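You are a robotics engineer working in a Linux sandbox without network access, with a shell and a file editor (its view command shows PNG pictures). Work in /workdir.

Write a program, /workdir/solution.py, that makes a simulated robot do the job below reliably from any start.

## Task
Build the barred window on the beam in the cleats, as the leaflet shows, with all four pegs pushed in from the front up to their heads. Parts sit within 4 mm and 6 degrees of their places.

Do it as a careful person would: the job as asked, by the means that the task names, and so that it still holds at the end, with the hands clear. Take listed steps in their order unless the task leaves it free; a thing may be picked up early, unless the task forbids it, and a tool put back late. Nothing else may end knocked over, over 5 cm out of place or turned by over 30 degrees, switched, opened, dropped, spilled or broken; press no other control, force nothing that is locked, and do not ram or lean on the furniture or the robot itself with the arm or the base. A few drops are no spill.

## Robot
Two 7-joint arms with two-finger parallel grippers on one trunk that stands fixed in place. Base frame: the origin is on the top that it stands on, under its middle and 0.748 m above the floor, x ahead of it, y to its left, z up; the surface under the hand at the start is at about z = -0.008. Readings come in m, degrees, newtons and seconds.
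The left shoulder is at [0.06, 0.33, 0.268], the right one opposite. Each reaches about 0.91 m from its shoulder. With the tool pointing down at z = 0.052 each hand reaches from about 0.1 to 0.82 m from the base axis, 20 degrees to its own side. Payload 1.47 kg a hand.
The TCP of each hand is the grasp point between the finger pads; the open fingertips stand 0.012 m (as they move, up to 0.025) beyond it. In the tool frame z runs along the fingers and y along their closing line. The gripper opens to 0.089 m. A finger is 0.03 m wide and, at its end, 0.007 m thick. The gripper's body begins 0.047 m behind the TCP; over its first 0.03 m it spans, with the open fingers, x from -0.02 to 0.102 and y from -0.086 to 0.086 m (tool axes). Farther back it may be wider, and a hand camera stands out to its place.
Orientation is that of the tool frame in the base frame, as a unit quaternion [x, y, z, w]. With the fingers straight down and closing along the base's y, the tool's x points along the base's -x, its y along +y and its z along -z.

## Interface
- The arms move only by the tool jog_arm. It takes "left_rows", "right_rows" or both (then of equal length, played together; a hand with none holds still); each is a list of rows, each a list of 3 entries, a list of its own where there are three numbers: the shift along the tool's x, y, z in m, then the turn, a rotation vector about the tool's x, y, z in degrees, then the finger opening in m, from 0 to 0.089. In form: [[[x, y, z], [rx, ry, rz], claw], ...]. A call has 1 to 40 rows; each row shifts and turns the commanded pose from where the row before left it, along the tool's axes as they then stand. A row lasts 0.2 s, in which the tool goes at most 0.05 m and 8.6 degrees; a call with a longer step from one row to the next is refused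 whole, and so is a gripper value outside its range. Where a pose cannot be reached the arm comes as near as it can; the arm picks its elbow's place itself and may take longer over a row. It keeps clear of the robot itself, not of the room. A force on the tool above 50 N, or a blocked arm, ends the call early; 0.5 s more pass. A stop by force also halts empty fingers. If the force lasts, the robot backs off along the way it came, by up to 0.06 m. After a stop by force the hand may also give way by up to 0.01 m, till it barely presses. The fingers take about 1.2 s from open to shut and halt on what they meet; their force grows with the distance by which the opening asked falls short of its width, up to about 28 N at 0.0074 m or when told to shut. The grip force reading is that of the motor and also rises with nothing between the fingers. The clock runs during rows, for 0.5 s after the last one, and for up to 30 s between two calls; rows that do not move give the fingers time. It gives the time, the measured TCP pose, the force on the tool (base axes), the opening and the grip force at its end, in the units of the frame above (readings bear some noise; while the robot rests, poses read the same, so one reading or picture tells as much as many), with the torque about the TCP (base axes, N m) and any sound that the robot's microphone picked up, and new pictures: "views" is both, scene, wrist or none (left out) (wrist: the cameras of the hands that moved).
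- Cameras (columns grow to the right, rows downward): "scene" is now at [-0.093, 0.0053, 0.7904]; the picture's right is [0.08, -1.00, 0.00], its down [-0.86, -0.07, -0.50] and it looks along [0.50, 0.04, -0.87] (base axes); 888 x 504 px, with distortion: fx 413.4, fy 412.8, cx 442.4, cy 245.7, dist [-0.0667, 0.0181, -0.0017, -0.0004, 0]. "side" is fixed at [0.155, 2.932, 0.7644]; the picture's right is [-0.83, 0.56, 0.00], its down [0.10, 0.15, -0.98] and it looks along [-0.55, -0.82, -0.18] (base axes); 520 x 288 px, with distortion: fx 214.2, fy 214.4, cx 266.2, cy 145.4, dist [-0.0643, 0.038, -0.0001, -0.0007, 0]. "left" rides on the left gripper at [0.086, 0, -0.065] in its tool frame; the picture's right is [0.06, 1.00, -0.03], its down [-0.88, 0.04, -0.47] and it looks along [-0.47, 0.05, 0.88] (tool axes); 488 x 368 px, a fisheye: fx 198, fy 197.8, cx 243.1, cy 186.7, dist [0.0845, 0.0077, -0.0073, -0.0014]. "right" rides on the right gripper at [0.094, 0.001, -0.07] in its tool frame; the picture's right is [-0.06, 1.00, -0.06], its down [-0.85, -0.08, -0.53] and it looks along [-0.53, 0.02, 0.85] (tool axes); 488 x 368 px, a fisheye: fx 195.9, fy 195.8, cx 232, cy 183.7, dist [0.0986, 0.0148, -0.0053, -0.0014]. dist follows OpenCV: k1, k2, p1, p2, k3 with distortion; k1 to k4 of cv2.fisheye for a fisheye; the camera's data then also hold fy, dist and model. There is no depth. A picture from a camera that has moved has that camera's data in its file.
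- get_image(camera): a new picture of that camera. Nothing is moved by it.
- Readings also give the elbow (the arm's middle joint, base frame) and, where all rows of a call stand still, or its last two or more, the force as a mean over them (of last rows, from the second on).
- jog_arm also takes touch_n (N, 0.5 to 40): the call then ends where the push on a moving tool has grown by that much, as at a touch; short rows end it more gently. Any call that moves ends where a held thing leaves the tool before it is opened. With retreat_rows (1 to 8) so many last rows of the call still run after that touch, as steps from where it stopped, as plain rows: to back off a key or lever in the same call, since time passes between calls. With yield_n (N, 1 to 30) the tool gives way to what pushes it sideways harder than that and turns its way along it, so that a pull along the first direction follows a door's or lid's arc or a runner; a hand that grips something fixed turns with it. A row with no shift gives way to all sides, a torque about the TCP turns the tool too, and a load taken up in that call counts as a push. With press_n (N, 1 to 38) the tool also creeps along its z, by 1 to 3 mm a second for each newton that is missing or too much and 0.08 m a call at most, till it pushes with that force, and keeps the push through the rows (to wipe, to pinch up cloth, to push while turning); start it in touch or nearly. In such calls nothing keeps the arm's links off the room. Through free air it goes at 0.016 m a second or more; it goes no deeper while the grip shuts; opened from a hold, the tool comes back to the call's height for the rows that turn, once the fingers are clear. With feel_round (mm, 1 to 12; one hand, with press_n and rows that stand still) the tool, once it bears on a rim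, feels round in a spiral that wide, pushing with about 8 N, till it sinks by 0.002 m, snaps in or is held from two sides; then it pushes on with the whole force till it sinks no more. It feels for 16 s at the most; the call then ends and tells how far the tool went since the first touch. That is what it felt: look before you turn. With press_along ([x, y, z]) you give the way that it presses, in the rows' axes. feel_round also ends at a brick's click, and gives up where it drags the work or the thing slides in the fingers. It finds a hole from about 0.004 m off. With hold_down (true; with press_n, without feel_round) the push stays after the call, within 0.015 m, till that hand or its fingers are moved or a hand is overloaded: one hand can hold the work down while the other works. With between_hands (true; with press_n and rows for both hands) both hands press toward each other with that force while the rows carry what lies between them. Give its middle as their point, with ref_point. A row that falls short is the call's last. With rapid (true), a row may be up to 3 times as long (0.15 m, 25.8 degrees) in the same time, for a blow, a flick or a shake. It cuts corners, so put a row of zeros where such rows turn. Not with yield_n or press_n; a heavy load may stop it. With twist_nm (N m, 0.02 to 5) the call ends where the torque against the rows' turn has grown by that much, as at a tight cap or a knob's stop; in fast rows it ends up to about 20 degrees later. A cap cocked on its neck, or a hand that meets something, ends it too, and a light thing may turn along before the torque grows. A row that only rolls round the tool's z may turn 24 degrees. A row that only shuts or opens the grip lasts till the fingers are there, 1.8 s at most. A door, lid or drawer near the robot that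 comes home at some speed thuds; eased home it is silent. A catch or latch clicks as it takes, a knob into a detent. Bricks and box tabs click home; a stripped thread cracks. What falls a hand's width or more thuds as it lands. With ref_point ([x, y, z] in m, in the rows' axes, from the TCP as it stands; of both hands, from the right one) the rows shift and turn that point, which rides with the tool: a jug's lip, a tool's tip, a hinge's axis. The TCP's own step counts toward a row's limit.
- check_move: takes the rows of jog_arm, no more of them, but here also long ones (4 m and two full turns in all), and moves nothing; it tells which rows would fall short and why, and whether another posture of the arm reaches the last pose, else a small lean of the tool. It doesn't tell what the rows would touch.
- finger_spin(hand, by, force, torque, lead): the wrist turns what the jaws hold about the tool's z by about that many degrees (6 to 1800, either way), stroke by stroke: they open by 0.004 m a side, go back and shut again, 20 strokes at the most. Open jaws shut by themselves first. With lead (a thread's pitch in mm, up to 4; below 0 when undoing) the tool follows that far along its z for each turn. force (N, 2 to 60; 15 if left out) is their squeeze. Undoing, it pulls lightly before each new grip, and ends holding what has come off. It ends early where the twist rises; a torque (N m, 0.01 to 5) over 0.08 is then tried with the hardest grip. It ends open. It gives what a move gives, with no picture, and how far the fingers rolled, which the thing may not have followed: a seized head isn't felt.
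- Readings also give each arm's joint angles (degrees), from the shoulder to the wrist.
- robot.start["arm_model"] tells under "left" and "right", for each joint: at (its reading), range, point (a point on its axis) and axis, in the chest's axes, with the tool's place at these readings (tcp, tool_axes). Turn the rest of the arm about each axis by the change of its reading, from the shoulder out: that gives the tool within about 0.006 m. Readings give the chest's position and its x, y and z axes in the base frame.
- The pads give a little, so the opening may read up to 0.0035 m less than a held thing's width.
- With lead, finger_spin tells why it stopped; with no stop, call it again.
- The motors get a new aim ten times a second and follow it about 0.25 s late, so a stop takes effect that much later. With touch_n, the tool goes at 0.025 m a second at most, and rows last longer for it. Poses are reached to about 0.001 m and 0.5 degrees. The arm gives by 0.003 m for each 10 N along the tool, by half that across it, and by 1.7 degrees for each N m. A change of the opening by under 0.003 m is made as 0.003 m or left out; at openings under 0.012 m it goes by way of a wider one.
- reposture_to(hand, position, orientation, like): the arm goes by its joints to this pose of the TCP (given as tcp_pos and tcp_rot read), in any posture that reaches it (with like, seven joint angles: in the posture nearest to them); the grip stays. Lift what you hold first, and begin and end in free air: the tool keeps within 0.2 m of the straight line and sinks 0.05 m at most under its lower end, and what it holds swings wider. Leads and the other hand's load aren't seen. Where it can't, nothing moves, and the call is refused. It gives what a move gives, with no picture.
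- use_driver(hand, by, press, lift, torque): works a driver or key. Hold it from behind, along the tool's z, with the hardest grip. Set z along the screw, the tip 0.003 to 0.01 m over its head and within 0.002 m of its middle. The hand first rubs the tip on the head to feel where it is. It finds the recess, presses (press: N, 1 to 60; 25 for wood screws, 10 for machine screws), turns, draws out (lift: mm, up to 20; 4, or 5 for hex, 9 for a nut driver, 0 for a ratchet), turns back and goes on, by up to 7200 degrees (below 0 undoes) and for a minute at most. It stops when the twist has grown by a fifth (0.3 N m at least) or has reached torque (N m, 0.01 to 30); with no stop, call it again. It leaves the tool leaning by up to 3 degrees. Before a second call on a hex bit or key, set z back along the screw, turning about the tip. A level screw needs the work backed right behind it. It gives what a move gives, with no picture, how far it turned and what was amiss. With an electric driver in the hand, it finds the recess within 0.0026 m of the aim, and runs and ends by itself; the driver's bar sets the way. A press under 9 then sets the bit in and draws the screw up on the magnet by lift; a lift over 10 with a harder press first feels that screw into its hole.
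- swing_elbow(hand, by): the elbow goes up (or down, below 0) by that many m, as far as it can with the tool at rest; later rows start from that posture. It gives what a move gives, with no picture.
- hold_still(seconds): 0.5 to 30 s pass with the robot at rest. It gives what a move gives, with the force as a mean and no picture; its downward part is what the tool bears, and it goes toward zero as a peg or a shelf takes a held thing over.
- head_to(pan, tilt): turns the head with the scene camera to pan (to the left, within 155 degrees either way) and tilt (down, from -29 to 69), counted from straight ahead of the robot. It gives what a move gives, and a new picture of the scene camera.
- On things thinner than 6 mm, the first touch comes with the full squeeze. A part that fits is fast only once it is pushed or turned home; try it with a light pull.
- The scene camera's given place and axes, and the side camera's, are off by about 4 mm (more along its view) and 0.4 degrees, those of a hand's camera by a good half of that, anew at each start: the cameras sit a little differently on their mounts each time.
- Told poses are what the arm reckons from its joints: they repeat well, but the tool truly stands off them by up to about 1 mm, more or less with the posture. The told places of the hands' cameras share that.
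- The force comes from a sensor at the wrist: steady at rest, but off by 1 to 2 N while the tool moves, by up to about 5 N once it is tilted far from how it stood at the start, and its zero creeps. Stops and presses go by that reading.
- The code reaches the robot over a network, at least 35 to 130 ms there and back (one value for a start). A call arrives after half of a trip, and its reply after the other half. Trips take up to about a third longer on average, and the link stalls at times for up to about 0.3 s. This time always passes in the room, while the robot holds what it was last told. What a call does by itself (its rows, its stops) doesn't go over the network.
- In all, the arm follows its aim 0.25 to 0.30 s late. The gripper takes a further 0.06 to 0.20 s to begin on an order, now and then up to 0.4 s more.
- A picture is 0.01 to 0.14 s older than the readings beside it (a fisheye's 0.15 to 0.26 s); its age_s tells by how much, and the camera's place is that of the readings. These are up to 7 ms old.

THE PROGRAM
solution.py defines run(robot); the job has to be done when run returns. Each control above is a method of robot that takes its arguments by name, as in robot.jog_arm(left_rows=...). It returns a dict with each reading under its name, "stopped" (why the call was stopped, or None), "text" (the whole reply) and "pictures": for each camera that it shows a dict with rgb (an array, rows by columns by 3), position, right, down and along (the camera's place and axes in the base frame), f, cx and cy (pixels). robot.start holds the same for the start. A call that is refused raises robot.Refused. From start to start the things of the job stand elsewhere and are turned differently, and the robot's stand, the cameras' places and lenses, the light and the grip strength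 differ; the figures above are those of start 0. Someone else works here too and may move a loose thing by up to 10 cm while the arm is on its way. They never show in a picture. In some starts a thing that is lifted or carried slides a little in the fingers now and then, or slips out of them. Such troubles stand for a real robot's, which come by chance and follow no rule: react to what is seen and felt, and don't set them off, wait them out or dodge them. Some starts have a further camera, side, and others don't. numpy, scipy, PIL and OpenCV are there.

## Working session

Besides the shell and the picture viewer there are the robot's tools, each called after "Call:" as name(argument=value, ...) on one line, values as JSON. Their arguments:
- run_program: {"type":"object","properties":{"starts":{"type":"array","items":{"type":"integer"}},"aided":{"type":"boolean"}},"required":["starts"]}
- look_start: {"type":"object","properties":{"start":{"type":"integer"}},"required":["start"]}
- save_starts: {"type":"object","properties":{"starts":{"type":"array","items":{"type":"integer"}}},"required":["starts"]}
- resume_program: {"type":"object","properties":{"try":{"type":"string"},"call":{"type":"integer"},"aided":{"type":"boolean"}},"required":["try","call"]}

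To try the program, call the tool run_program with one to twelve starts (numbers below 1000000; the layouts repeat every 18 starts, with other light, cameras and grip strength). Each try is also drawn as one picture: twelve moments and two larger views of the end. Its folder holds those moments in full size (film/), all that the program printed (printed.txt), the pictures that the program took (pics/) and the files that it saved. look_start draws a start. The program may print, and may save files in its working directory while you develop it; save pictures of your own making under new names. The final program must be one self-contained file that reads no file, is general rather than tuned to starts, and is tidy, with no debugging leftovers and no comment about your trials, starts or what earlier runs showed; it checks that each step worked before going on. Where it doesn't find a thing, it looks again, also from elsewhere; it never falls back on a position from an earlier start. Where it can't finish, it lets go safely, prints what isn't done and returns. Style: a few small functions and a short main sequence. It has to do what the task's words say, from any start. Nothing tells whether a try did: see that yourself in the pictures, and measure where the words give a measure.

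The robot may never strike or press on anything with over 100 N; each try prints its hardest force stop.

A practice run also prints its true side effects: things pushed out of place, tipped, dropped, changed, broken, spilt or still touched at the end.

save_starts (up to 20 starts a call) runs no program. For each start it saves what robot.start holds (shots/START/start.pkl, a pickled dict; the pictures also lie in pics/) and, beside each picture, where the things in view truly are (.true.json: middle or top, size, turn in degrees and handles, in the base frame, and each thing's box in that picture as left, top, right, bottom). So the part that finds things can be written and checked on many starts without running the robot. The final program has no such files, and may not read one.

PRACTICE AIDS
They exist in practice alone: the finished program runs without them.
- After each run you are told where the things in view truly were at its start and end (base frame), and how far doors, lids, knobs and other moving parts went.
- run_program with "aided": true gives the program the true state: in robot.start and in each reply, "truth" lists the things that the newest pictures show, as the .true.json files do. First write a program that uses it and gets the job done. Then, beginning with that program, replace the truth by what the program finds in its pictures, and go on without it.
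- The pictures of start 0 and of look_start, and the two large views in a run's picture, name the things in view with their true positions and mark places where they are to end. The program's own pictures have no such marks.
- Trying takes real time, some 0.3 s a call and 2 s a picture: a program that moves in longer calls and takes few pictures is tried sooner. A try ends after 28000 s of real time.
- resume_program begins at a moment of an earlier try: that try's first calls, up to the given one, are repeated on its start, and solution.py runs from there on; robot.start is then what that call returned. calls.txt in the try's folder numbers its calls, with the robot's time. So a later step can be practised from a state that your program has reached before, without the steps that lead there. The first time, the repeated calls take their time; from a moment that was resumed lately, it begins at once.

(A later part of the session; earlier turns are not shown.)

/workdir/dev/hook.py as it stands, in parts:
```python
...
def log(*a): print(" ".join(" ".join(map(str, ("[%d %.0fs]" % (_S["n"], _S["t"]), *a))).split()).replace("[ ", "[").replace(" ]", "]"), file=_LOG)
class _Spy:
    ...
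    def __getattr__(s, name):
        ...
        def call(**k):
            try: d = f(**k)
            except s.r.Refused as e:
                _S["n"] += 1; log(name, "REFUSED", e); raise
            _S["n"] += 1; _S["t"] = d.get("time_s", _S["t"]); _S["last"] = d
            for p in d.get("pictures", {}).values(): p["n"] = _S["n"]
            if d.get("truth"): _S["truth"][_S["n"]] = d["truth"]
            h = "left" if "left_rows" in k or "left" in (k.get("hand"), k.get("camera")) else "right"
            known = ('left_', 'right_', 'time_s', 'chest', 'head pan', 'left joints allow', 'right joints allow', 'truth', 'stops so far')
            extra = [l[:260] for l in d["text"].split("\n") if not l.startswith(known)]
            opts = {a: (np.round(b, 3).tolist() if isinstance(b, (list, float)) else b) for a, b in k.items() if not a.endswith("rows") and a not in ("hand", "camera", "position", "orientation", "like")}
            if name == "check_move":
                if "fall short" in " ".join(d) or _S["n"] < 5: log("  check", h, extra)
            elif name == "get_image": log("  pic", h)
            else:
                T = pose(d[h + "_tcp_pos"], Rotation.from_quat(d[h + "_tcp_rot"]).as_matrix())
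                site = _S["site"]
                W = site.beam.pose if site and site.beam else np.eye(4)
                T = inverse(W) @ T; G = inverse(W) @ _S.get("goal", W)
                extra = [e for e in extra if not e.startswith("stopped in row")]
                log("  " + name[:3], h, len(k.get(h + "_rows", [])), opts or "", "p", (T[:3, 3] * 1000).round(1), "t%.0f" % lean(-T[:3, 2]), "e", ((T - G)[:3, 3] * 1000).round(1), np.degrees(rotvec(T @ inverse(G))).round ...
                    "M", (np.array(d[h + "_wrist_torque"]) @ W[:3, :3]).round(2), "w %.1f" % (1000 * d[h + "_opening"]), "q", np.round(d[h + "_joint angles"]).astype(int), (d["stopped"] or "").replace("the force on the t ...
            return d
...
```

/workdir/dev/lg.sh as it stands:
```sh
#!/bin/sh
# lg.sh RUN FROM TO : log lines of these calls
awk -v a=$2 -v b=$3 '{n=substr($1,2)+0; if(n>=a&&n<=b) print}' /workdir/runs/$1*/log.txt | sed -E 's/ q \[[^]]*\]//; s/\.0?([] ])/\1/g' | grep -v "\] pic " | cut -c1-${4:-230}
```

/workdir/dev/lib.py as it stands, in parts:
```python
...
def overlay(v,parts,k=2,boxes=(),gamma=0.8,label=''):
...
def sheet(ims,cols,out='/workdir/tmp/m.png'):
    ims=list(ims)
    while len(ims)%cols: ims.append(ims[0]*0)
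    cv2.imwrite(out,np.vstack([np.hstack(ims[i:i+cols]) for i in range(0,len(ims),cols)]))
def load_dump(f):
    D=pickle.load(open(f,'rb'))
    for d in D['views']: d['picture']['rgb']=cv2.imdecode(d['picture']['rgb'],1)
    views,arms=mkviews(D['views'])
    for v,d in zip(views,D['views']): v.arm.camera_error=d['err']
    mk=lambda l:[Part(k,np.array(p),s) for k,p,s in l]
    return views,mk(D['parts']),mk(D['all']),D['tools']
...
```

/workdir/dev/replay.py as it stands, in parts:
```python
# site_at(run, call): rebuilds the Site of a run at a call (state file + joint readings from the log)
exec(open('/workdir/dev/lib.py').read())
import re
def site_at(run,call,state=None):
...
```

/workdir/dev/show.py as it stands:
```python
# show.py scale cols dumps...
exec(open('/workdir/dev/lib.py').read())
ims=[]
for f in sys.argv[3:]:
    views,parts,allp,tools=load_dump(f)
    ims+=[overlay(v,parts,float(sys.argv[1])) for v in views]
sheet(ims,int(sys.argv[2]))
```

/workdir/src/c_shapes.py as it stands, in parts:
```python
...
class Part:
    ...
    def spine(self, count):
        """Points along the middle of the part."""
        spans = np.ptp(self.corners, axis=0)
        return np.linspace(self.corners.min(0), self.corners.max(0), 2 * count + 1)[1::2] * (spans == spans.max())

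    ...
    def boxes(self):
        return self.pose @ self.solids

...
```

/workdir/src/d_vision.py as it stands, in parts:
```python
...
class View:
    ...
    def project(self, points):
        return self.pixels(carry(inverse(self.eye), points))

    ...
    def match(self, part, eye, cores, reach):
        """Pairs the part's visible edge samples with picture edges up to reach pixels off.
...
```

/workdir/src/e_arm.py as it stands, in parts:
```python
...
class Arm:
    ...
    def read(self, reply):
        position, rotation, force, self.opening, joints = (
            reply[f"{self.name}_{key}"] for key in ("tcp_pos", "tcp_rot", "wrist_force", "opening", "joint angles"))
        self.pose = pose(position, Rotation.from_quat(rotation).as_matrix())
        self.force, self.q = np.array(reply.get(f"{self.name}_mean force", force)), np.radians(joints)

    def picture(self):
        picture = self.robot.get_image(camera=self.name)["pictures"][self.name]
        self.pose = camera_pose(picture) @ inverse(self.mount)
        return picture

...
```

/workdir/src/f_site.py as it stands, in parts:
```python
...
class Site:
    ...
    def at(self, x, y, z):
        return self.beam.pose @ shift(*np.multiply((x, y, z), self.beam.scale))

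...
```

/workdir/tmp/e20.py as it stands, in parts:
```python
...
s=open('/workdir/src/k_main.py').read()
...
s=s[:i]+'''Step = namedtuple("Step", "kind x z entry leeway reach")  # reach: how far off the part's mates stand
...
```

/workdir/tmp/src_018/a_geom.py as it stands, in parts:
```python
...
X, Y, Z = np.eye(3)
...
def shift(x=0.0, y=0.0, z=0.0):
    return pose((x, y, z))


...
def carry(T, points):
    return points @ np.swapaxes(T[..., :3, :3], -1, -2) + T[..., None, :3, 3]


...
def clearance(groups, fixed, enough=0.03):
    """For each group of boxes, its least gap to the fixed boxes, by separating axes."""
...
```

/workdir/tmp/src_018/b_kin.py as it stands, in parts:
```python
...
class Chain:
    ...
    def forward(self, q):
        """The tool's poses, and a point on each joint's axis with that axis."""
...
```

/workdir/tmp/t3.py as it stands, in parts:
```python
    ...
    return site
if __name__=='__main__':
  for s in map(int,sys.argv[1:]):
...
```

```bash
cd /workdir && dev/lg.sh 019 620 660 250 | cut -c1-250 | head -24; echo; dev/lg.sh 019 710 714 170; dev/lg.sh 019 758 761 170; dev/lg.sh 019 831 834 170; dev/lg.sh 019 997 1002 170; grep -E "touch_n': (13|20|28|38)" runs/019_start31/log.txt | awk '{n=substr($1,2)+0; if(n>840&&n<1300) print}' | sed -E 's/ q \[[^]]*\]//' | cut -c1-200
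```

```text
[620 994s] jog right 1 p [-89.6 -102.7 63.5] t13 e [0.1 -0.4 0.4] [-0 0.1 -0.1] F [-0.5 -0.1 0.6] M [0.01 -0.1 -0.03] w 27.9
[621 996s] jog right 9 {'touch_n': 6} p [-90.1 -101.6 30.3] t13 e [-0.3 0.6 0.2] [-0 0.2 -0.1] F [-0.3 0.3 0.4] M [-0.03 -0.07 -0.01] w 27.9
[622 997s] jog right 1 p [-90 -101.5 30.2] t13 e [-0.2 0.7 0.1] [-0 0.2 -0.1] F [-0.5 0.1 0.5] M [-0.01 -0.09 -0.02] w 15.2
[623 999s] jog right 3 p [-89.7 -102.1 63.1] t13 e [0 0.2 -0] [-0 0.2 -0.1] F [-0.4 0.2 0.3] M [-0.01 -0.08 -0.02] w 15.2
[625 1001s] jog right 7 p [-156.4 -95.6 45.6] t14 e [-0.2 -0 0] [0.1 0.1 -0.1] F [-0.3 0.4 0.2] M [-0.05 -0.08 -0.03] w 15.2
[627 1002s] jog left 2 p [-579.9 -552.1 439.6] t0 e [0.2 0.6 -0.2] [0 -0.1 0.2] F [-0.1 -0.3 -0.8] M [0.04 0 0.01] w 25.7
[628 1002s] reposture_to REFUSED it found no way there; nothing moved
[629 1002s] check left ['left hand would fall short: row 5, 6, 7 (row 5: the arm would meet the other arm; short by 0.04 m and 5 degrees; another posture of the arm reaches the last pose)']
[631 1004s] jog left 1 p [-592 -558 401.5] t0 e [-0.2 0.4 0.9] [0 -0.1 0.2] F [0 -0.1 -0.4] M [0.01 0 0.01] w 26.0
[632 1004s] reposture_to REFUSED it found no way there; nothing moved
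[633 1004s] check left ['left hand would fall short: row 6, 7 (row 6: the arm would meet the other arm; short by 0.149 m and 18 degrees; another posture of the arm reaches the last pose)']
[635 1007s] jog left 2 p [-652.4 -588.9 429.5] t0 e [0.4 0.9 0.4] [0 -0.1 0.2] F [-0.3 -0 -0.5] M [-0.01 -0.04 0] w 26.0
[636 1007s] reposture_to REFUSED it found no way there; nothing moved
[637 1007s] check left ['left hand would fall short: row 6, 7 (row 6: the arm would meet the other arm; short by 0.142 m and 16 degrees; another posture of the arm reaches the last pose)']
[639 1009s] jog left 3 p [-627.5 -514.7 469.6] t0 e [-1 -0.6 -1] [0.1 -0.1 0.2] F [-0.1 -0.2 -0.5] M [0.03 -0.01 0.01] w 26.0
[640 1009s] reposture_to REFUSED it found no way there; nothing moved
[641 1009s] check left ['left hand would fall short: row 6, 7 (row 6: the arm would meet the other arm; short by 0.008 m and 1 degrees; another posture of the arm reaches the last pose)']
[643 1011s] jog left 2 p [-654.7 -498.8 533.6] t0 e [-0.5 -0.2 -0.4] [0 -0.1 0.2] F [-0.1 0.2 -0.2] M [-0.02 -0.02 0.01] w 26.0
[644 1011s] reposture_to REFUSED it found no way there; nothing moved
[646 1020s] jog left 30 p [-270.7 -4.1 129.8] t43 e [-0 0.5 -0.4] [-0 -0.1 0.1] F [0.3 0.1 -0.4] M [0 -0.01 0.02] w 26.0
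[648 1020s] sight peg 0.73 [] dhold [2.6 0.6 -1] [-0 -1.4 0.1] drift [[0 0 0]]
[648 1020s] TROUBLE the peg can't be brought to its place as it is held
[649 1022s] jog right 1 p [-156.4 -95.6 45.7] t14 e [-0.2 -0 0.1] [0.1 0.1 -0.1] F [-0.2 0.4 0.3] M [-0.04 -0.06 -0.02] w 15.2
[651 1025s] jog right 9 p [-107.2 -107.8 438.3] t14 e [0.4 -0.2 -1.5] [0 -0.2 -0.2] F [-0.4 0.1 -0.8] M [0.03 -0.08 -0.03] w 15.2

[710 1089s] sight peg 0.72 [] dhold [1.4 -0.3 0] [0.6 -1.2 -0.5] drift [[0 0 0]]
[711 1091s] jog right 3 p [-157 -94.6 45.6] t13 e [-0.5 -0.2 -0.4] [0.1 -0.3 0.1] F [-0.3 0.1 0.4] M [0.01 -0.08 -0.02] w 15.2
[712 1094s] jog right 13 {'touch_n': 7} p [-156.8 -80.2 46.6] t13 e [-0.4 -10.2 0.6] [0 -0.2 0.4] F [-0.1 -0.3 0.3] M [0.03 -0.08 -0.04] w 15.2 stopped in row 13 (right h
[713 1096s] jog right 6 {'touch_n': 20} p [-157 -79.2 46.7] t12 e [-0.2 -9.1 0.1] [-0.5 0.2 0.2] F [2.3 -9.9 3.6] M [-0.03 -0.12 -0.17] w 15.2
[713 1096s] out 38.3 of 45 goal 30 20
[714 1098s] jog right 4 p [-156.3 -94.9 45.3] t13 e [0.1 -0.4 -0.7] [-0 0.2 -0.1] F [-0.3 0.1 0.5] M [-0.01 -0.06 -0.02] w 15.2
[758 1147s] jog right 3 p [-156.8 -93.7 46.1] t13 e [-0.2 0.1 0.3] [0.1 -0.3 -0.1] F [-0.3 0.2 0.3] M [-0.01 -0.06 -0.02] w 15.2
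[759 1150s] jog right 13 {'touch_n': 7} p [-156.8 -79.2 46.7] t13 e [-0.1 -9.6 0.9] [-0.1 -0.3 0.3] F [-0.8 0.4 0.2] M [-0.03 -0.05 0.01] w 15.2 stopped in row 12 (right 
[760 1152s] jog right 5 {'touch_n': 20} p [-156.6 -77.8 46.9] t13 e [0.2 -8.4 0.2] [-0.4 -0 0.2] F [1.8 -9.2 1.7] M [-0.09 -0.09 -0.11] w 15.2
[760 1152s] out 37.5 of 45 goal 30 20
[761 1153s] jog right 4 p [-156.2 -94.4 45] t13 e [0.5 -0.5 -0.8] [0.1 0.1 -0] F [-0.4 -0 0.1] M [0.02 -0.07 -0.02] w 15.2
[831 1254s] sight peg 0.65 [] dhold [-0.3 0.1 -0.4] [0.2 1.2 0.2] drift [[0 0 0]]
[832 1257s] jog right 3 p [-156.1 -99.1 42.7] t22 e [-0.8 -1.3 0.2] [0.1 -0.1 -0.2] F [-0.9 0.4 0.5] M [-0.07 -0.15 -0.06] w 15.2
[833 1262s] jog right 22 {'touch_n': 7} p [-156.4 -60.4 42.6] t21 e [-1.1 -6.3 0.1] [-0.3 -0.4 -0.3] F [1.4 -4.4 0] M [-0.14 -0.14 -0.13] w 15.2
[833 1262s] out 16.1 of 45 goal 12 7
[834 1264s] jog right 1 p [-156.2 -60.3 42.6] t21 e [-0.9 -6.2 0.1] [-0.3 -0.4 -0.3] F [-0.8 0.3 0.8] M [-0.07 -0.14 -0.06] w 23.2
[997 1498s] sight peg 0.78 [] dhold [-1.5 1.9 0.3] [-0.2 0.6 1.7] drift [[-0.1 0 0.4]]
[998 1501s] jog left 3 p [-154.4 -96.4 218.4] t14 e [-0.1 0.3 -0.2] [-0.2 -0.1 -0] F [0.1 0.1 -0.3] M [-0 0 0.02] w 15.2
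[999 1503s] jog left 25 {'touch_n': 7} p [-153.7 -80.4 219.4] t15 e [0.5 -31.8 0.8] [-0.1 -0 0.1] F [-0.7 -2.3 1.5] M [0.07 -0 0.05] w 15.2 stopped in row 11 (left hand):
[1000 1507s] jog left 17 {'touch_n': 20} p [-153.7 -62 217.4] t14 e [-0 -13.7 -2] [-1 0.3 -0.1] F [-0 -6.4 1.2] M [-0.09 0.01 0.04] w 15.2 stopped in row 15 (left hand): 
[1000 1507s] out 19.1 of 45 goal 6 20
[1001 1509s] jog left 1 p [-153.8 -62.4 217.2] t14 e [-0.1 -0.4 -0.2] [-1 0.3 -0.1] F [0.1 0.1 -0.4] M [-0.01 0.01 0.02] w 23.2
[1002 1511s] jog left 7 p [-154.1 -96.6 230.5] t15 e [-0.4 1.7 0.5] [-0.1 0.2 -0.1] F [-0 0.1 -0.2] M [-0.01 -0 0.02] w 23.2
[851 1300s] jog right 39 {'touch_n': 13} p [-153.6 -59.6 33.3] t46 e [-0.1 -13.2 0.1] [-0.5 0. 0.4] F [-1.5 -0.3 1.3] M [-0.12 -0.21 -0.18] w 0.0 stopped in row 38 (right hand): TOUCH
[926 1406s] jog right 39 {'touch_n': 13} p [149.7 -58.1 34.9] t39 e [0.3 -15.2 -1.6] [-0.2 -0.1 0.4] F [-1. 0.6 1.7] M [-0.21 -0.02 -0.13] w 0.0 stopped in row 33 (right hand): TOUCH
[1000 1507s] jog left 17 {'touch_n': 20} p [-153.7 -62. 217.4] t14 e [-0. -13.7 -2.] [-1. 0.3 -0.1] F [-0. -6.4 1.2] M [-0.09 0.01 0.04] w 15.2 stopped in row 15 (left hand): TOUCH
[1021 1540s] jog left 40 {'touch_n': 13} p [-151.9 -84.6 192.8] t111 e [0.3 -36.1 1.7] [0.5 0.2 0.1] F [-0.3 -4.7 1.] M [0.16 0.01 0.09] w 0.0 stopped in row 19 (left hand): TOUCH
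[1044 1575s] jog left 40 {'touch_n': 20} p [-157.3 -88.9 196.8] t102 e [0.2 -42.7 1.3] [0.5 0.1 -0.1] F [0.2 -6.2 0.8] M [0.15 0.01 0.07] w 0.0 stopped in row 19 (left hand): TOUCH
[1064 1616s] jog left 39 {'touch_n': 28} p [-150.9 -81.5 191.9] t111 e [1.3 -46.5 0.8] [0.8 0.2 0.3] F [0.8 -9.5 3.5] M [0.22 -0.01 0.11] w 0.0 stopped in row 20 (left hand): TOUCH
[1083 1658s] jog left 40 {'touch_n': 38} p [-156.3 -31.7 192.3] t107 e [-4.7 -5.7 0.4] [0.9 0.7 1.3] F [-6.8 -33.1 9.6] M [0.54 0.03 0.42] w 0.0
[1241 1904s] jog left 16 {'touch_n': 20} p [-154.8 -49.2 212.4] t5 e [0.2 -3.9 -1.3] [-0.8 0.3 -0.1] F [-0.1 -11.2 0.2] M [-0.24 0.05 0.08] w 15.2
```

```bash
cd /workdir && python dev/show.py 1.3 2 runs/019_start31/v_0710.pkl runs/019_start31/c_1008.pkl runs/019_start31/c_1097.pkl
```

```text
(no output)
```

View /workdir/tmp/m.png

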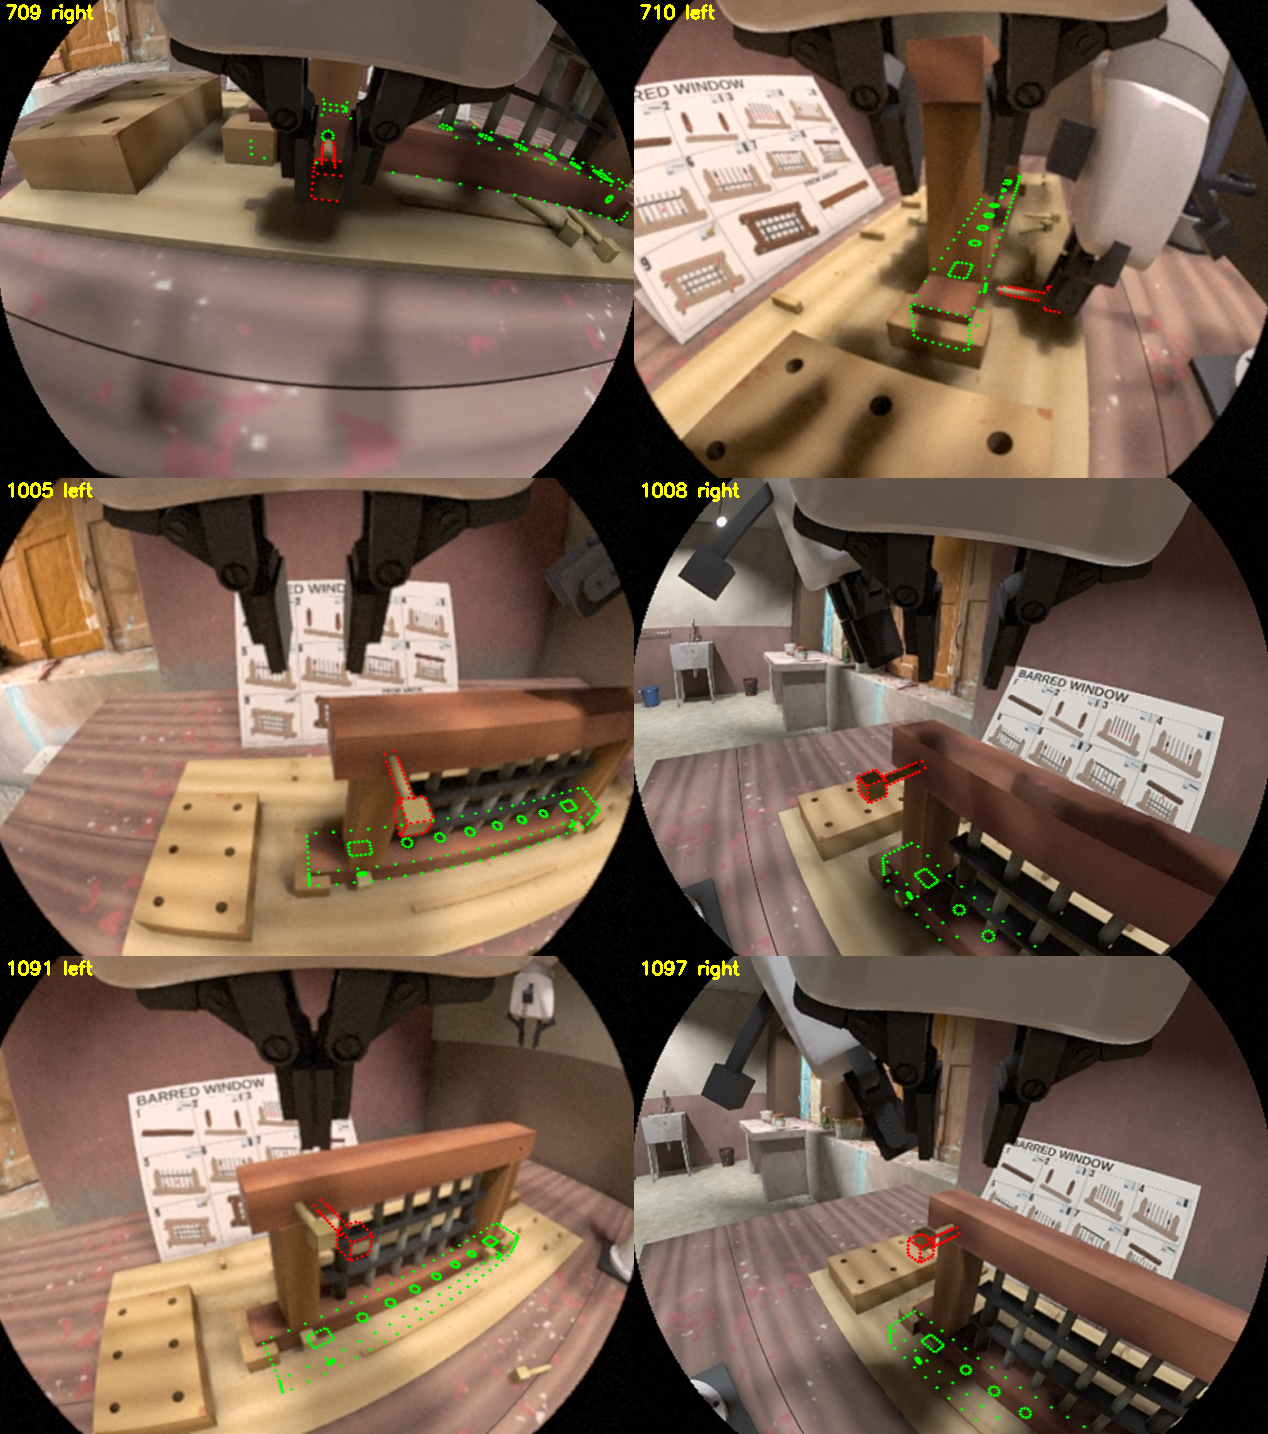

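```bash
cd /workdir && cat > dev/crop.py <<'EOF'
# crop.py zoom W H cols dumps... : crops round the first part of each dump
exec(open('/workdir/dev/lib.py').read())
def crops(views,parts,k,w,h,plain=False,at=None):
    ims=[]
    for v in views:
        uv=v.project(carry(parts[0].pose,parts[0].spine(1)) if at is None else at[None])[0][0]
        for ps in ([[]] if plain else [])+[parts]:
            im=cv2.rotate(overlay(v,ps,k,gamma=0.7),cv2.ROTATE_180); im=cv2.rotate(cv2.getRectSubPix(im,(w,h),tuple(map(float,uv*k))),cv2.ROTATE_180)
            cv2.putText(im,'%s %s'%(v.picture.get('n',''),v.arm.name),(5,18),0,0.6,(0,255,255),2); ims.append(im)
    return ims
if __name__=='__main__':
    k,w,h,cols=map(int,sys.argv[1:5]); ims=[]
    for f in sys.argv[5:]:
        views,parts,allp,tools=load_dump(f); ims+=crops(views,parts,k,w,h)
    sheet(ims,cols)
EOF
python dev/crop.py 4 360 320 4 runs/019_start31/v_{0810,0813,0891,0894,0997,1238}.pkl
```

```text
(no output)
```

View /workdir/tmp/m.png

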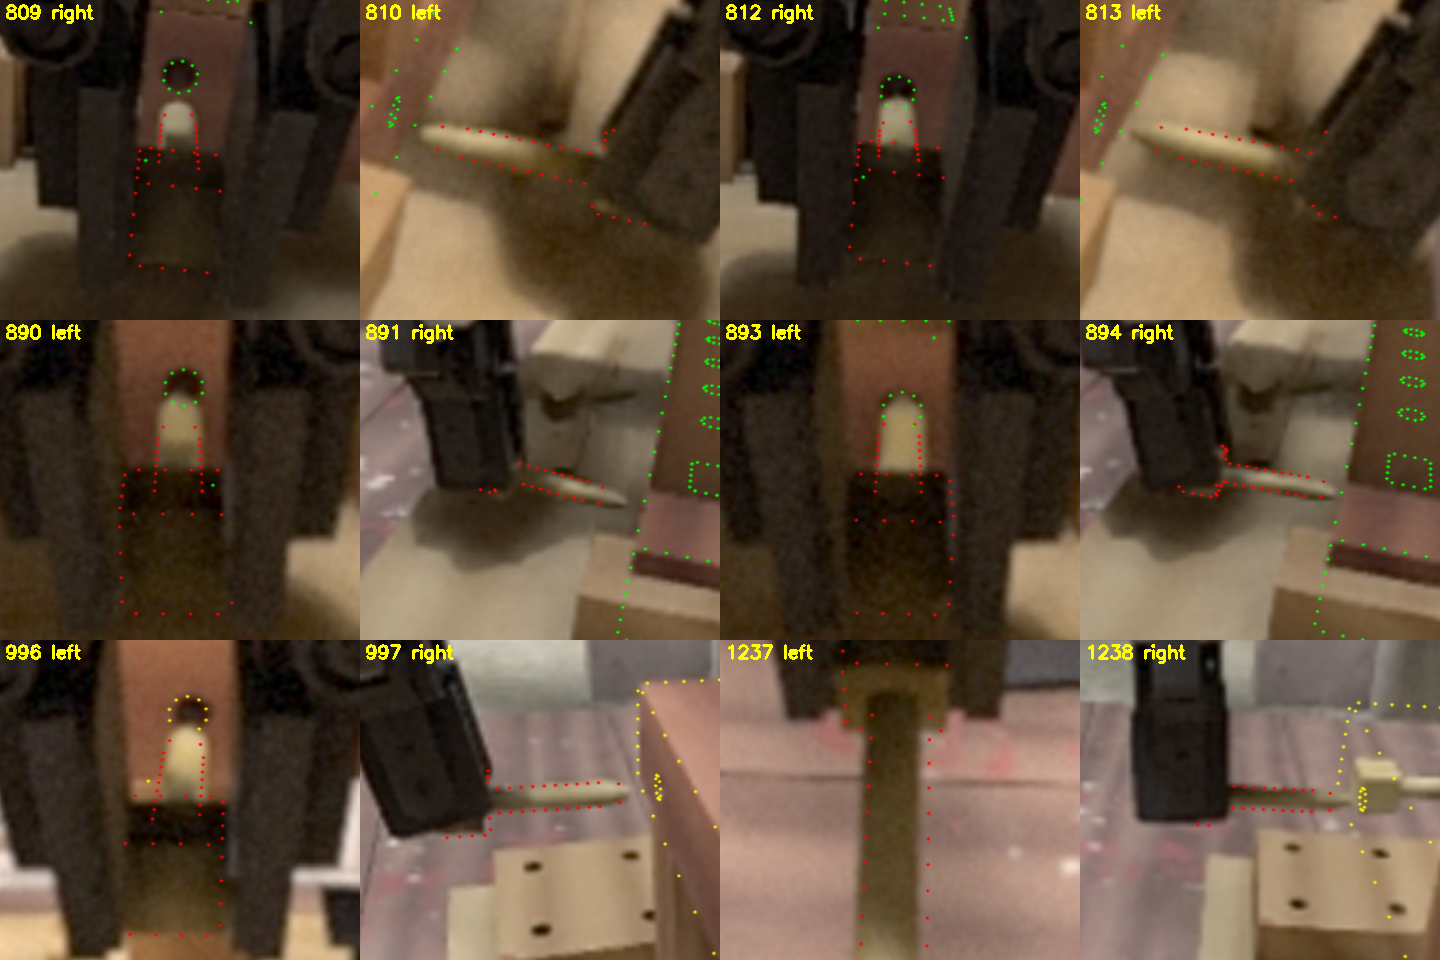

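```bash
cd /workdir && sed -n '1p;603,607p;1001,1003p' runs/019_start31/calls.txt | cut -c1-110; ls runs/019_start31/state*; dev/lg.sh 019 949 961 230; python - <<'EOF'
exec(open('/workdir/dev/crop.py').read().split("if __name__")[0])
ims=[]
for f in ('v_0997','v_0894'):
    views,parts,allp,tools=load_dump('runs/019_start31/%s.pkl'%f)
    ims+=crops(views,parts,10,330,300,True,carry(parts[0].pose,0.046*Y[None])[0])
sheet(ims,4)
EOF
```

```text
1 0.1 s get_image
603 977.0 s jog_arm
604 977.0 s get_image
605 978.1 s hold_still
606 978.1 s get_image
607 978.2 s get_image
1001 1551.3 s jog_arm
1002 1551.3 s get_image
1003 1552.0 s check_move
runs/019_start31/state_0869.pkl
runs/019_start31/state_0936.pkl
[949 1441s] jog right 3 p [12.1 -177.7 53.5] t0 e [0.9 -0.1 0.3] [0.2 -0.1 0.3] F [-0.1 -0.2 -0] M [0.04 -0.03 -0.02] w 15.2
[950 1441s] check right ['right hand would fall short: row 4, 5, 6 (row 4: the arm would meet the other arm; short by 0.052 m and 11 degrees; no clear posture reaches the last pose from here; it does with the tool turned by [2.0, 
[951 1441s] check right ['right hand would fall short: row 4, 5, 6 (row 4: the arm would meet the other arm; short by 0.057 m and 14 degrees; no clear posture reaches the last pose from here; it does with the tool turned by [2.0, 
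[952 1441s] check right ['right hand would fall short: row 4, 5, 6 (row 4: the arm would meet the other arm; short by 0.03 m and 6 degrees; no clear posture reaches the last pose from here; it does with the tool turned by [2.0, 15
[953 1441s] check right ['right hand would fall short: row 3, 4, 5, 6 (row 3: the arm would meet the other arm; short by 0.049 m and 14 degrees; no clear posture reaches the last pose from here; it does with the tool turned by [2.
[954 1441s] check right ['right hand would fall short: row 6 (row 6: the arm would meet the other arm; short by 0.049 m and 0 degrees; no clear posture reaches the last pose from here; it does with the tool turned by [2.0, 15.0, 0
[956 1444s] jog right 11 p [35.4 -206.7 517.1] t0 e [0.8 -0.6 0.2] [-0.2 -0.2 0] F [0.1 -0.1 -0.2] M [0.03 0 -0.01] w 15.2
[957 1446s] rep right 0 p [-48.9 -163.1 511.3] t0 e [0.2 0.9 -0.4] [-0 0.2 -0.1] F [0.2 -0.3 0.1] M [0.06 0.02 -0.01] w 15.2
[958 1446s] check right ['right hand would fall short: row 2 (row 2: the arm would meet the other arm; short by 0.049 m and 0 degrees; no clear posture reaches the last pose from here; it does with the tool turned by [2.0, 15.0, 0
[959 1446s] check right ['right hand would fall short: row 5 (row 5: the arm would meet the other arm; short by 0.037 m and 0 degrees; no clear posture reaches the last pose from here; it does with the tool turned by [2.0, 15.0, 0
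[960 1446s] check right ['right hand would fall short: row 7 (row 7: the arm would meet the other arm; short by 0.06 m and 0 degrees; no clear posture reaches the last pose from here; it does with the tool turned by [2.0, 15.0, 0]
[961 1446s] check right ['right hand would fall short: row 5 (row 5: the arm would meet the other arm; short by 0.018 m and 0 degrees; no clear posture reaches the last pose from here; it does with the tool turned by [2.0, 15.0, 0
[961 1446s] TROUBLE the peg can't be brought to its place as it is held
```

View /workdir/tmp/m.png

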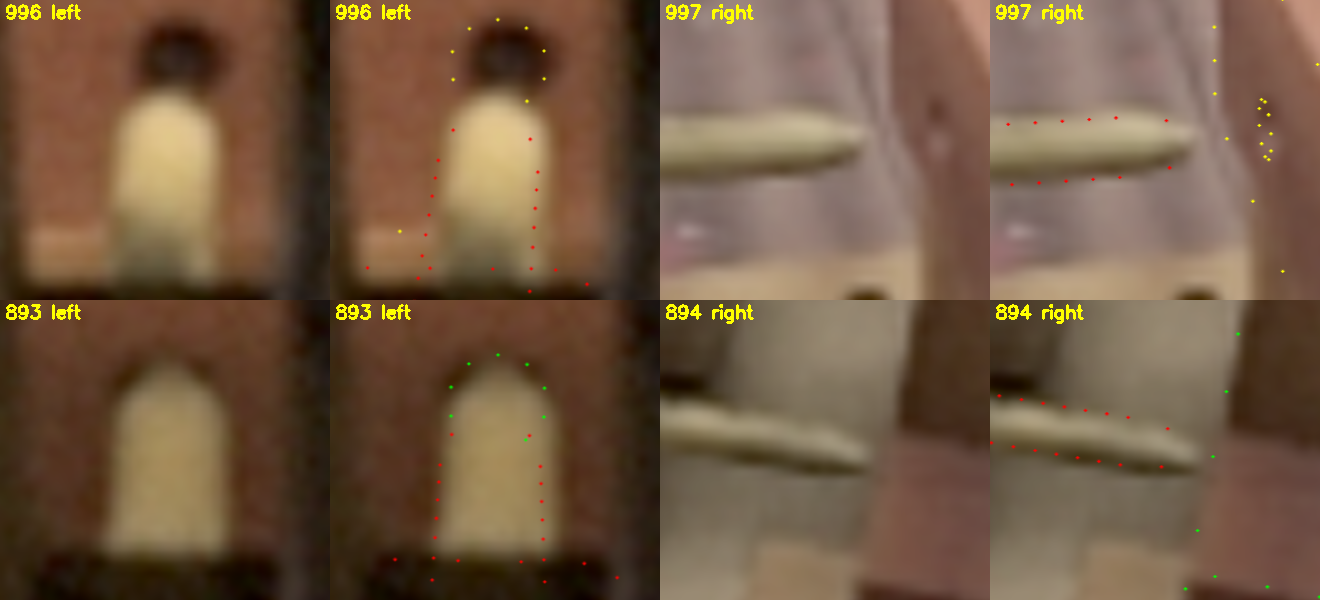

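```bash
cd /workdir && sed -i 's/                _S\["n"\] += 1; log(name, "REFUSED", e); raise/                log("  rep REFUSED"); raise/' dev/hook.py && grep -E "^\[(93[6-9]|94[0-2]|957) " runs/019_start31/log.txt | grep -v pic | sed -E 's/ e \[.* w / /' | cut -c1-200; grep -E "^\[(62[5-7]|646) " runs/019_start31/log.txt | grep -v pic | sed -E 's/ e \[.* w / /' | cut -c1-200; cat > tmp/r1.py <<'EOF'
exec(open('/workdir/dev/replay.py').read())
site=site_at('019',957); L,R=site.arms
l=[x for x in open('runs/019_start31/log.txt') if x.startswith('[936') and 'PLAN' in x][0]
q=np.radians(list(map(float,re.findall(r'\[([^\]]*)\]',l)[-1].split())))
A=R.boxes(q[None])[9:]; B=L.boxes()
g=np.array([[clearance(a[None,None],b[None],0.3)[0] for b in B] for a in A]); print(g[:7,:13].round(2))
print(L.chain.forward(L.q[None])[1].round(2), R.chain.forward(q[None])[1].round(2))
EOF
python tmp/r1.py; cat runs/01[2-9]*/log.txt | grep "fall short" | sed -E 's/.*\(row [0-9]+: ([^;]*);.*/\1/; s/[0-9]+/N/g' | sort | uniq -c
```

```text
[936 1422s] BOARD 0.73 [-0.6 1.1] 0.02
[936 1422s] SEEN peg 0.73 [0.2 -1. 0.5] [0.7 -1.2 -0.1]
[936 1422s] SAVED 17
[936 1422s] PLAN peg right cost 1.7 from [0.016 -0.174 -0.003] to [-0.156 -0.031 0.195] tilts 0 0 toolx [-0. -1. -0.] [75. 12. 0. 142. -1. 26. -52.] [65. 27. -0. 82. 0. 71. -109.]
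[938 1425s] jog left 5 p [-28.3 -157.4 329.9] t69 23.2 q [51 -43 -44 159 -129 -55 67]
[939 1429s] rep left 0 p [-542.2 -13.7 367.7] t0 23.2 q [-37 -11 -2 106 0 85 0]
[941 1430s] jog left 3 p [-542.4 -13.8 367.8] t0 23.2 q [-37 -11 -2 106 -1 85 1]
[942 1432s] jog right 1 p [161.8 -80.8 120.1] t42 27.9 q [73 -26 3 168 -59 48 -54]
[957 1446s] rep right 0 p [-48.9 -163.1 511.3] t0 15.2 q [75 13 0 52 0 115 -99]
[625 1001s] jog right 7 p [-156.4 -95.6 45.6] t14 15.2 q [73 35 2 101 -22 44 -84]
[627 1002s] jog left 2 p [-579.9 -552.1 439.6] t0 25.7 q [-114 -7 -5 90 -1 98 61]
[646 1020s] jog left 30 p [-270.7 -4.1 129.8] t43 26.0 q [-142 72 96 167 -45 42 125]
[[0.3  0.3  0.3  0.3  0.3  0.3  0.3  0.3  0.3  0.23 0.26 0.3  0.3 ]
 [0.3  0.16 0.12 0.3  0.18 0.16 0.3  0.15 0.12 0.08 0.11 0.26 0.3 ]
 [0.3  0.18 0.15 0.3  0.21 0.19 0.3  0.18 0.15 0.1  0.14 0.29 0.28]
 [0.25 0.18 0.16 0.25 0.2  0.19 0.25 0.18 0.16 0.11 0.24 0.3  0.28]
 [0.28 0.18 0.16 0.28 0.2  0.18 0.28 0.18 0.16 0.1  0.1  0.23 0.28]
 [0.28 0.15 0.13 0.28 0.18 0.17 0.28 0.15 0.13 0.08 0.18 0.3  0.3 ]
 [0.26 0.1  0.07 0.26 0.13 0.12 0.26 0.1  0.08 0.05 0.21 0.3  0.3 ]]
[[[0.06 0.33 0.27]
  [0.06 0.33 0.27]
  [0.02 0.3  0.56]
  [0.06 0.33 0.57]
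  [0.33 0.55 0.61]
  [0.33 0.55 0.61]
  [0.38 0.6  0.52]]] [[[ 0.06 -0.33  0.27]
  [ 0.06 -0.33  0.27]
  [ 0.12 -0.21  0.53]
  [ 0.14 -0.17  0.51]
  [ 0.28  0.15  0.47]
  [ 0.28  0.15  0.47]
  [ 0.32  0.22  0.37]]]
     27 the arm would meet the other arm
      2 the arm would meet the robot's body
```

```bash
cd /workdir && cat > tmp/r1.py <<'EOF'
exec(open('/workdir/dev/replay.py').read())
site=site_at('019',957); A={a.name:a for a in site.arms}
rows=[]
for f in glob.glob('runs/01[2-9]*/log.txt'):
    q={}
    for l in open(f):
        m=re.match(r'\[(\d+) \d+s\] (?:jog|rep) (left|right) .* q \[([^\]]*)\]',l)
        if m:
            q[m[2]]=np.radians(list(map(float,m[3].split())))
            if len(q)==2: rows.append((q['left'],q['right']))
rows=np.array(rows); print(len(rows))
def pts(a,q):
    T,p,_=a.chain.forward(q); return np.stack([p[:,0],(p[:,0]+p[:,3])/2,p[:,3],(p[:,3]+p[:,5])/2,p[:,5],p[:,6],(T@shift(z=-0.07))[:,:3,3],T[:,:3,3],(T@a.mount)[:,:3,3]],1)
P,Q=pts(A['left'],rows[:,0]),pts(A['right'],rows[:,1])
D=np.linalg.norm(P[:,:,None]-Q[:,None],axis=-1).min(0); print('sh ua el fa wr fl body tcp cam'); print(np.minimum(D,D.T).round(2))
print(np.linalg.norm(pts(A['left'],np.radians([[-37,-11,-2,106,-1,85,1]]))[0][:,None]-pts(A['right'],np.radians([[65,27,0,82,0,71,-109]]))[0],axis=-1).round(2)[:4])
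EOF
python tmp/r1.py; grep -h "fall short" runs/019*/log.txt | sed -E 's/; (no clear|another).*//' | cut -c1-150 | sed -n '14,30p'
```

```text
2454
sh ua el fa wr fl body tcp cam
[[0.66 0.53 0.42 0.28 0.2  0.18 0.21 0.2  0.15]
 [0.53 0.5  0.41 0.3  0.24 0.22 0.21 0.22 0.14]
 [0.42 0.41 0.39 0.32 0.25 0.23 0.22 0.22 0.17]
 [0.28 0.3  0.32 0.33 0.2  0.2  0.24 0.21 0.2 ]
 [0.2  0.24 0.25 0.2  0.24 0.18 0.17 0.15 0.14]
 [0.18 0.22 0.23 0.2  0.18 0.18 0.15 0.11 0.12]
 [0.21 0.21 0.22 0.24 0.17 0.15 0.13 0.1  0.09]
 [0.2  0.22 0.22 0.21 0.15 0.11 0.1  0.07 0.04]
 [0.15 0.14 0.17 0.2  0.14 0.12 0.09 0.04 0.06]]
[[0.66 0.59 0.56 0.43 0.35 0.3  0.28 0.28 0.19]
 [0.68 0.58 0.51 0.38 0.29 0.28 0.31 0.34 0.23]
 [0.72 0.61 0.51 0.38 0.31 0.34 0.39 0.45 0.34]
 [0.84 0.72 0.61 0.46 0.33 0.33 0.39 0.45 0.37]]
[750 1136s] check left ['left hand would fall short: row 6 (row 6: the arm would meet the other arm; short by 0.314 m and 0.0 degrees
[803 1221s] check left ['left hand would fall short: row 5, 6, 7 (row 5: the arm would meet the other arm; short by 0.018 m and 2.0 degrees
[836 1266s] check left ['left hand would fall short: row 6, 7 (row 6: the arm would meet the other arm; short by 0.029 m and 14.0 degrees
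[856 1302s] check left ['left hand would fall short: row 6 (row 6: the arm would meet the other arm; short by 0.056 m and 0.0 degrees
[860 1304s] check left ['left hand would fall short: row 6 (row 6: the arm would meet the other arm; short by 0.054 m and 0.0 degrees
[908 1377s] check right ["right hand would fall short: row 2 (row 2: the arm would meet the robot's body; short by 0.026 m and 0.0 degrees
[950 1441s] check right ['right hand would fall short: row 4, 5, 6 (row 4: the arm would meet the other arm; short by 0.052 m and 11.0 degrees
[951 1441s] check right ['right hand would fall short: row 4, 5, 6 (row 4: the arm would meet the other arm; short by 0.057 m and 14.0 degrees
[952 1441s] check right ['right hand would fall short: row 4, 5, 6 (row 4: the arm would meet the other arm; short by 0.03 m and 6.0 degrees
[953 1441s] check right ['right hand would fall short: row 3, 4, 5, 6 (row 3: the arm would meet the other arm; short by 0.049 m and 14.0 degrees
[954 1441s] check right ['right hand would fall short: row 6 (row 6: the arm would meet the other arm; short by 0.049 m and 0.0 degrees
[958 1446s] check right ['right hand would fall short: row 2 (row 2: the arm would meet the other arm; short by 0.049 m and 0.0 degrees
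[959 1446s] check right ['right hand would fall short: row 5 (row 5: the arm would meet the other arm; short by 0.037 m and 0.0 degrees
[960 1446s] check right ['right hand would fall short: row 7 (row 7: the arm would meet the other arm; short by 0.06 m and 0.0 degrees
[961 1446s] check right ['right hand would fall short: row 5 (row 5: the arm would meet the other arm; short by 0.018 m and 0.0 degrees
[2150 3490s] check right ["right hand would fall short: row 2 (row 2: the arm would meet the robot's body; short by 0.033 m and 0.0 degrees
```

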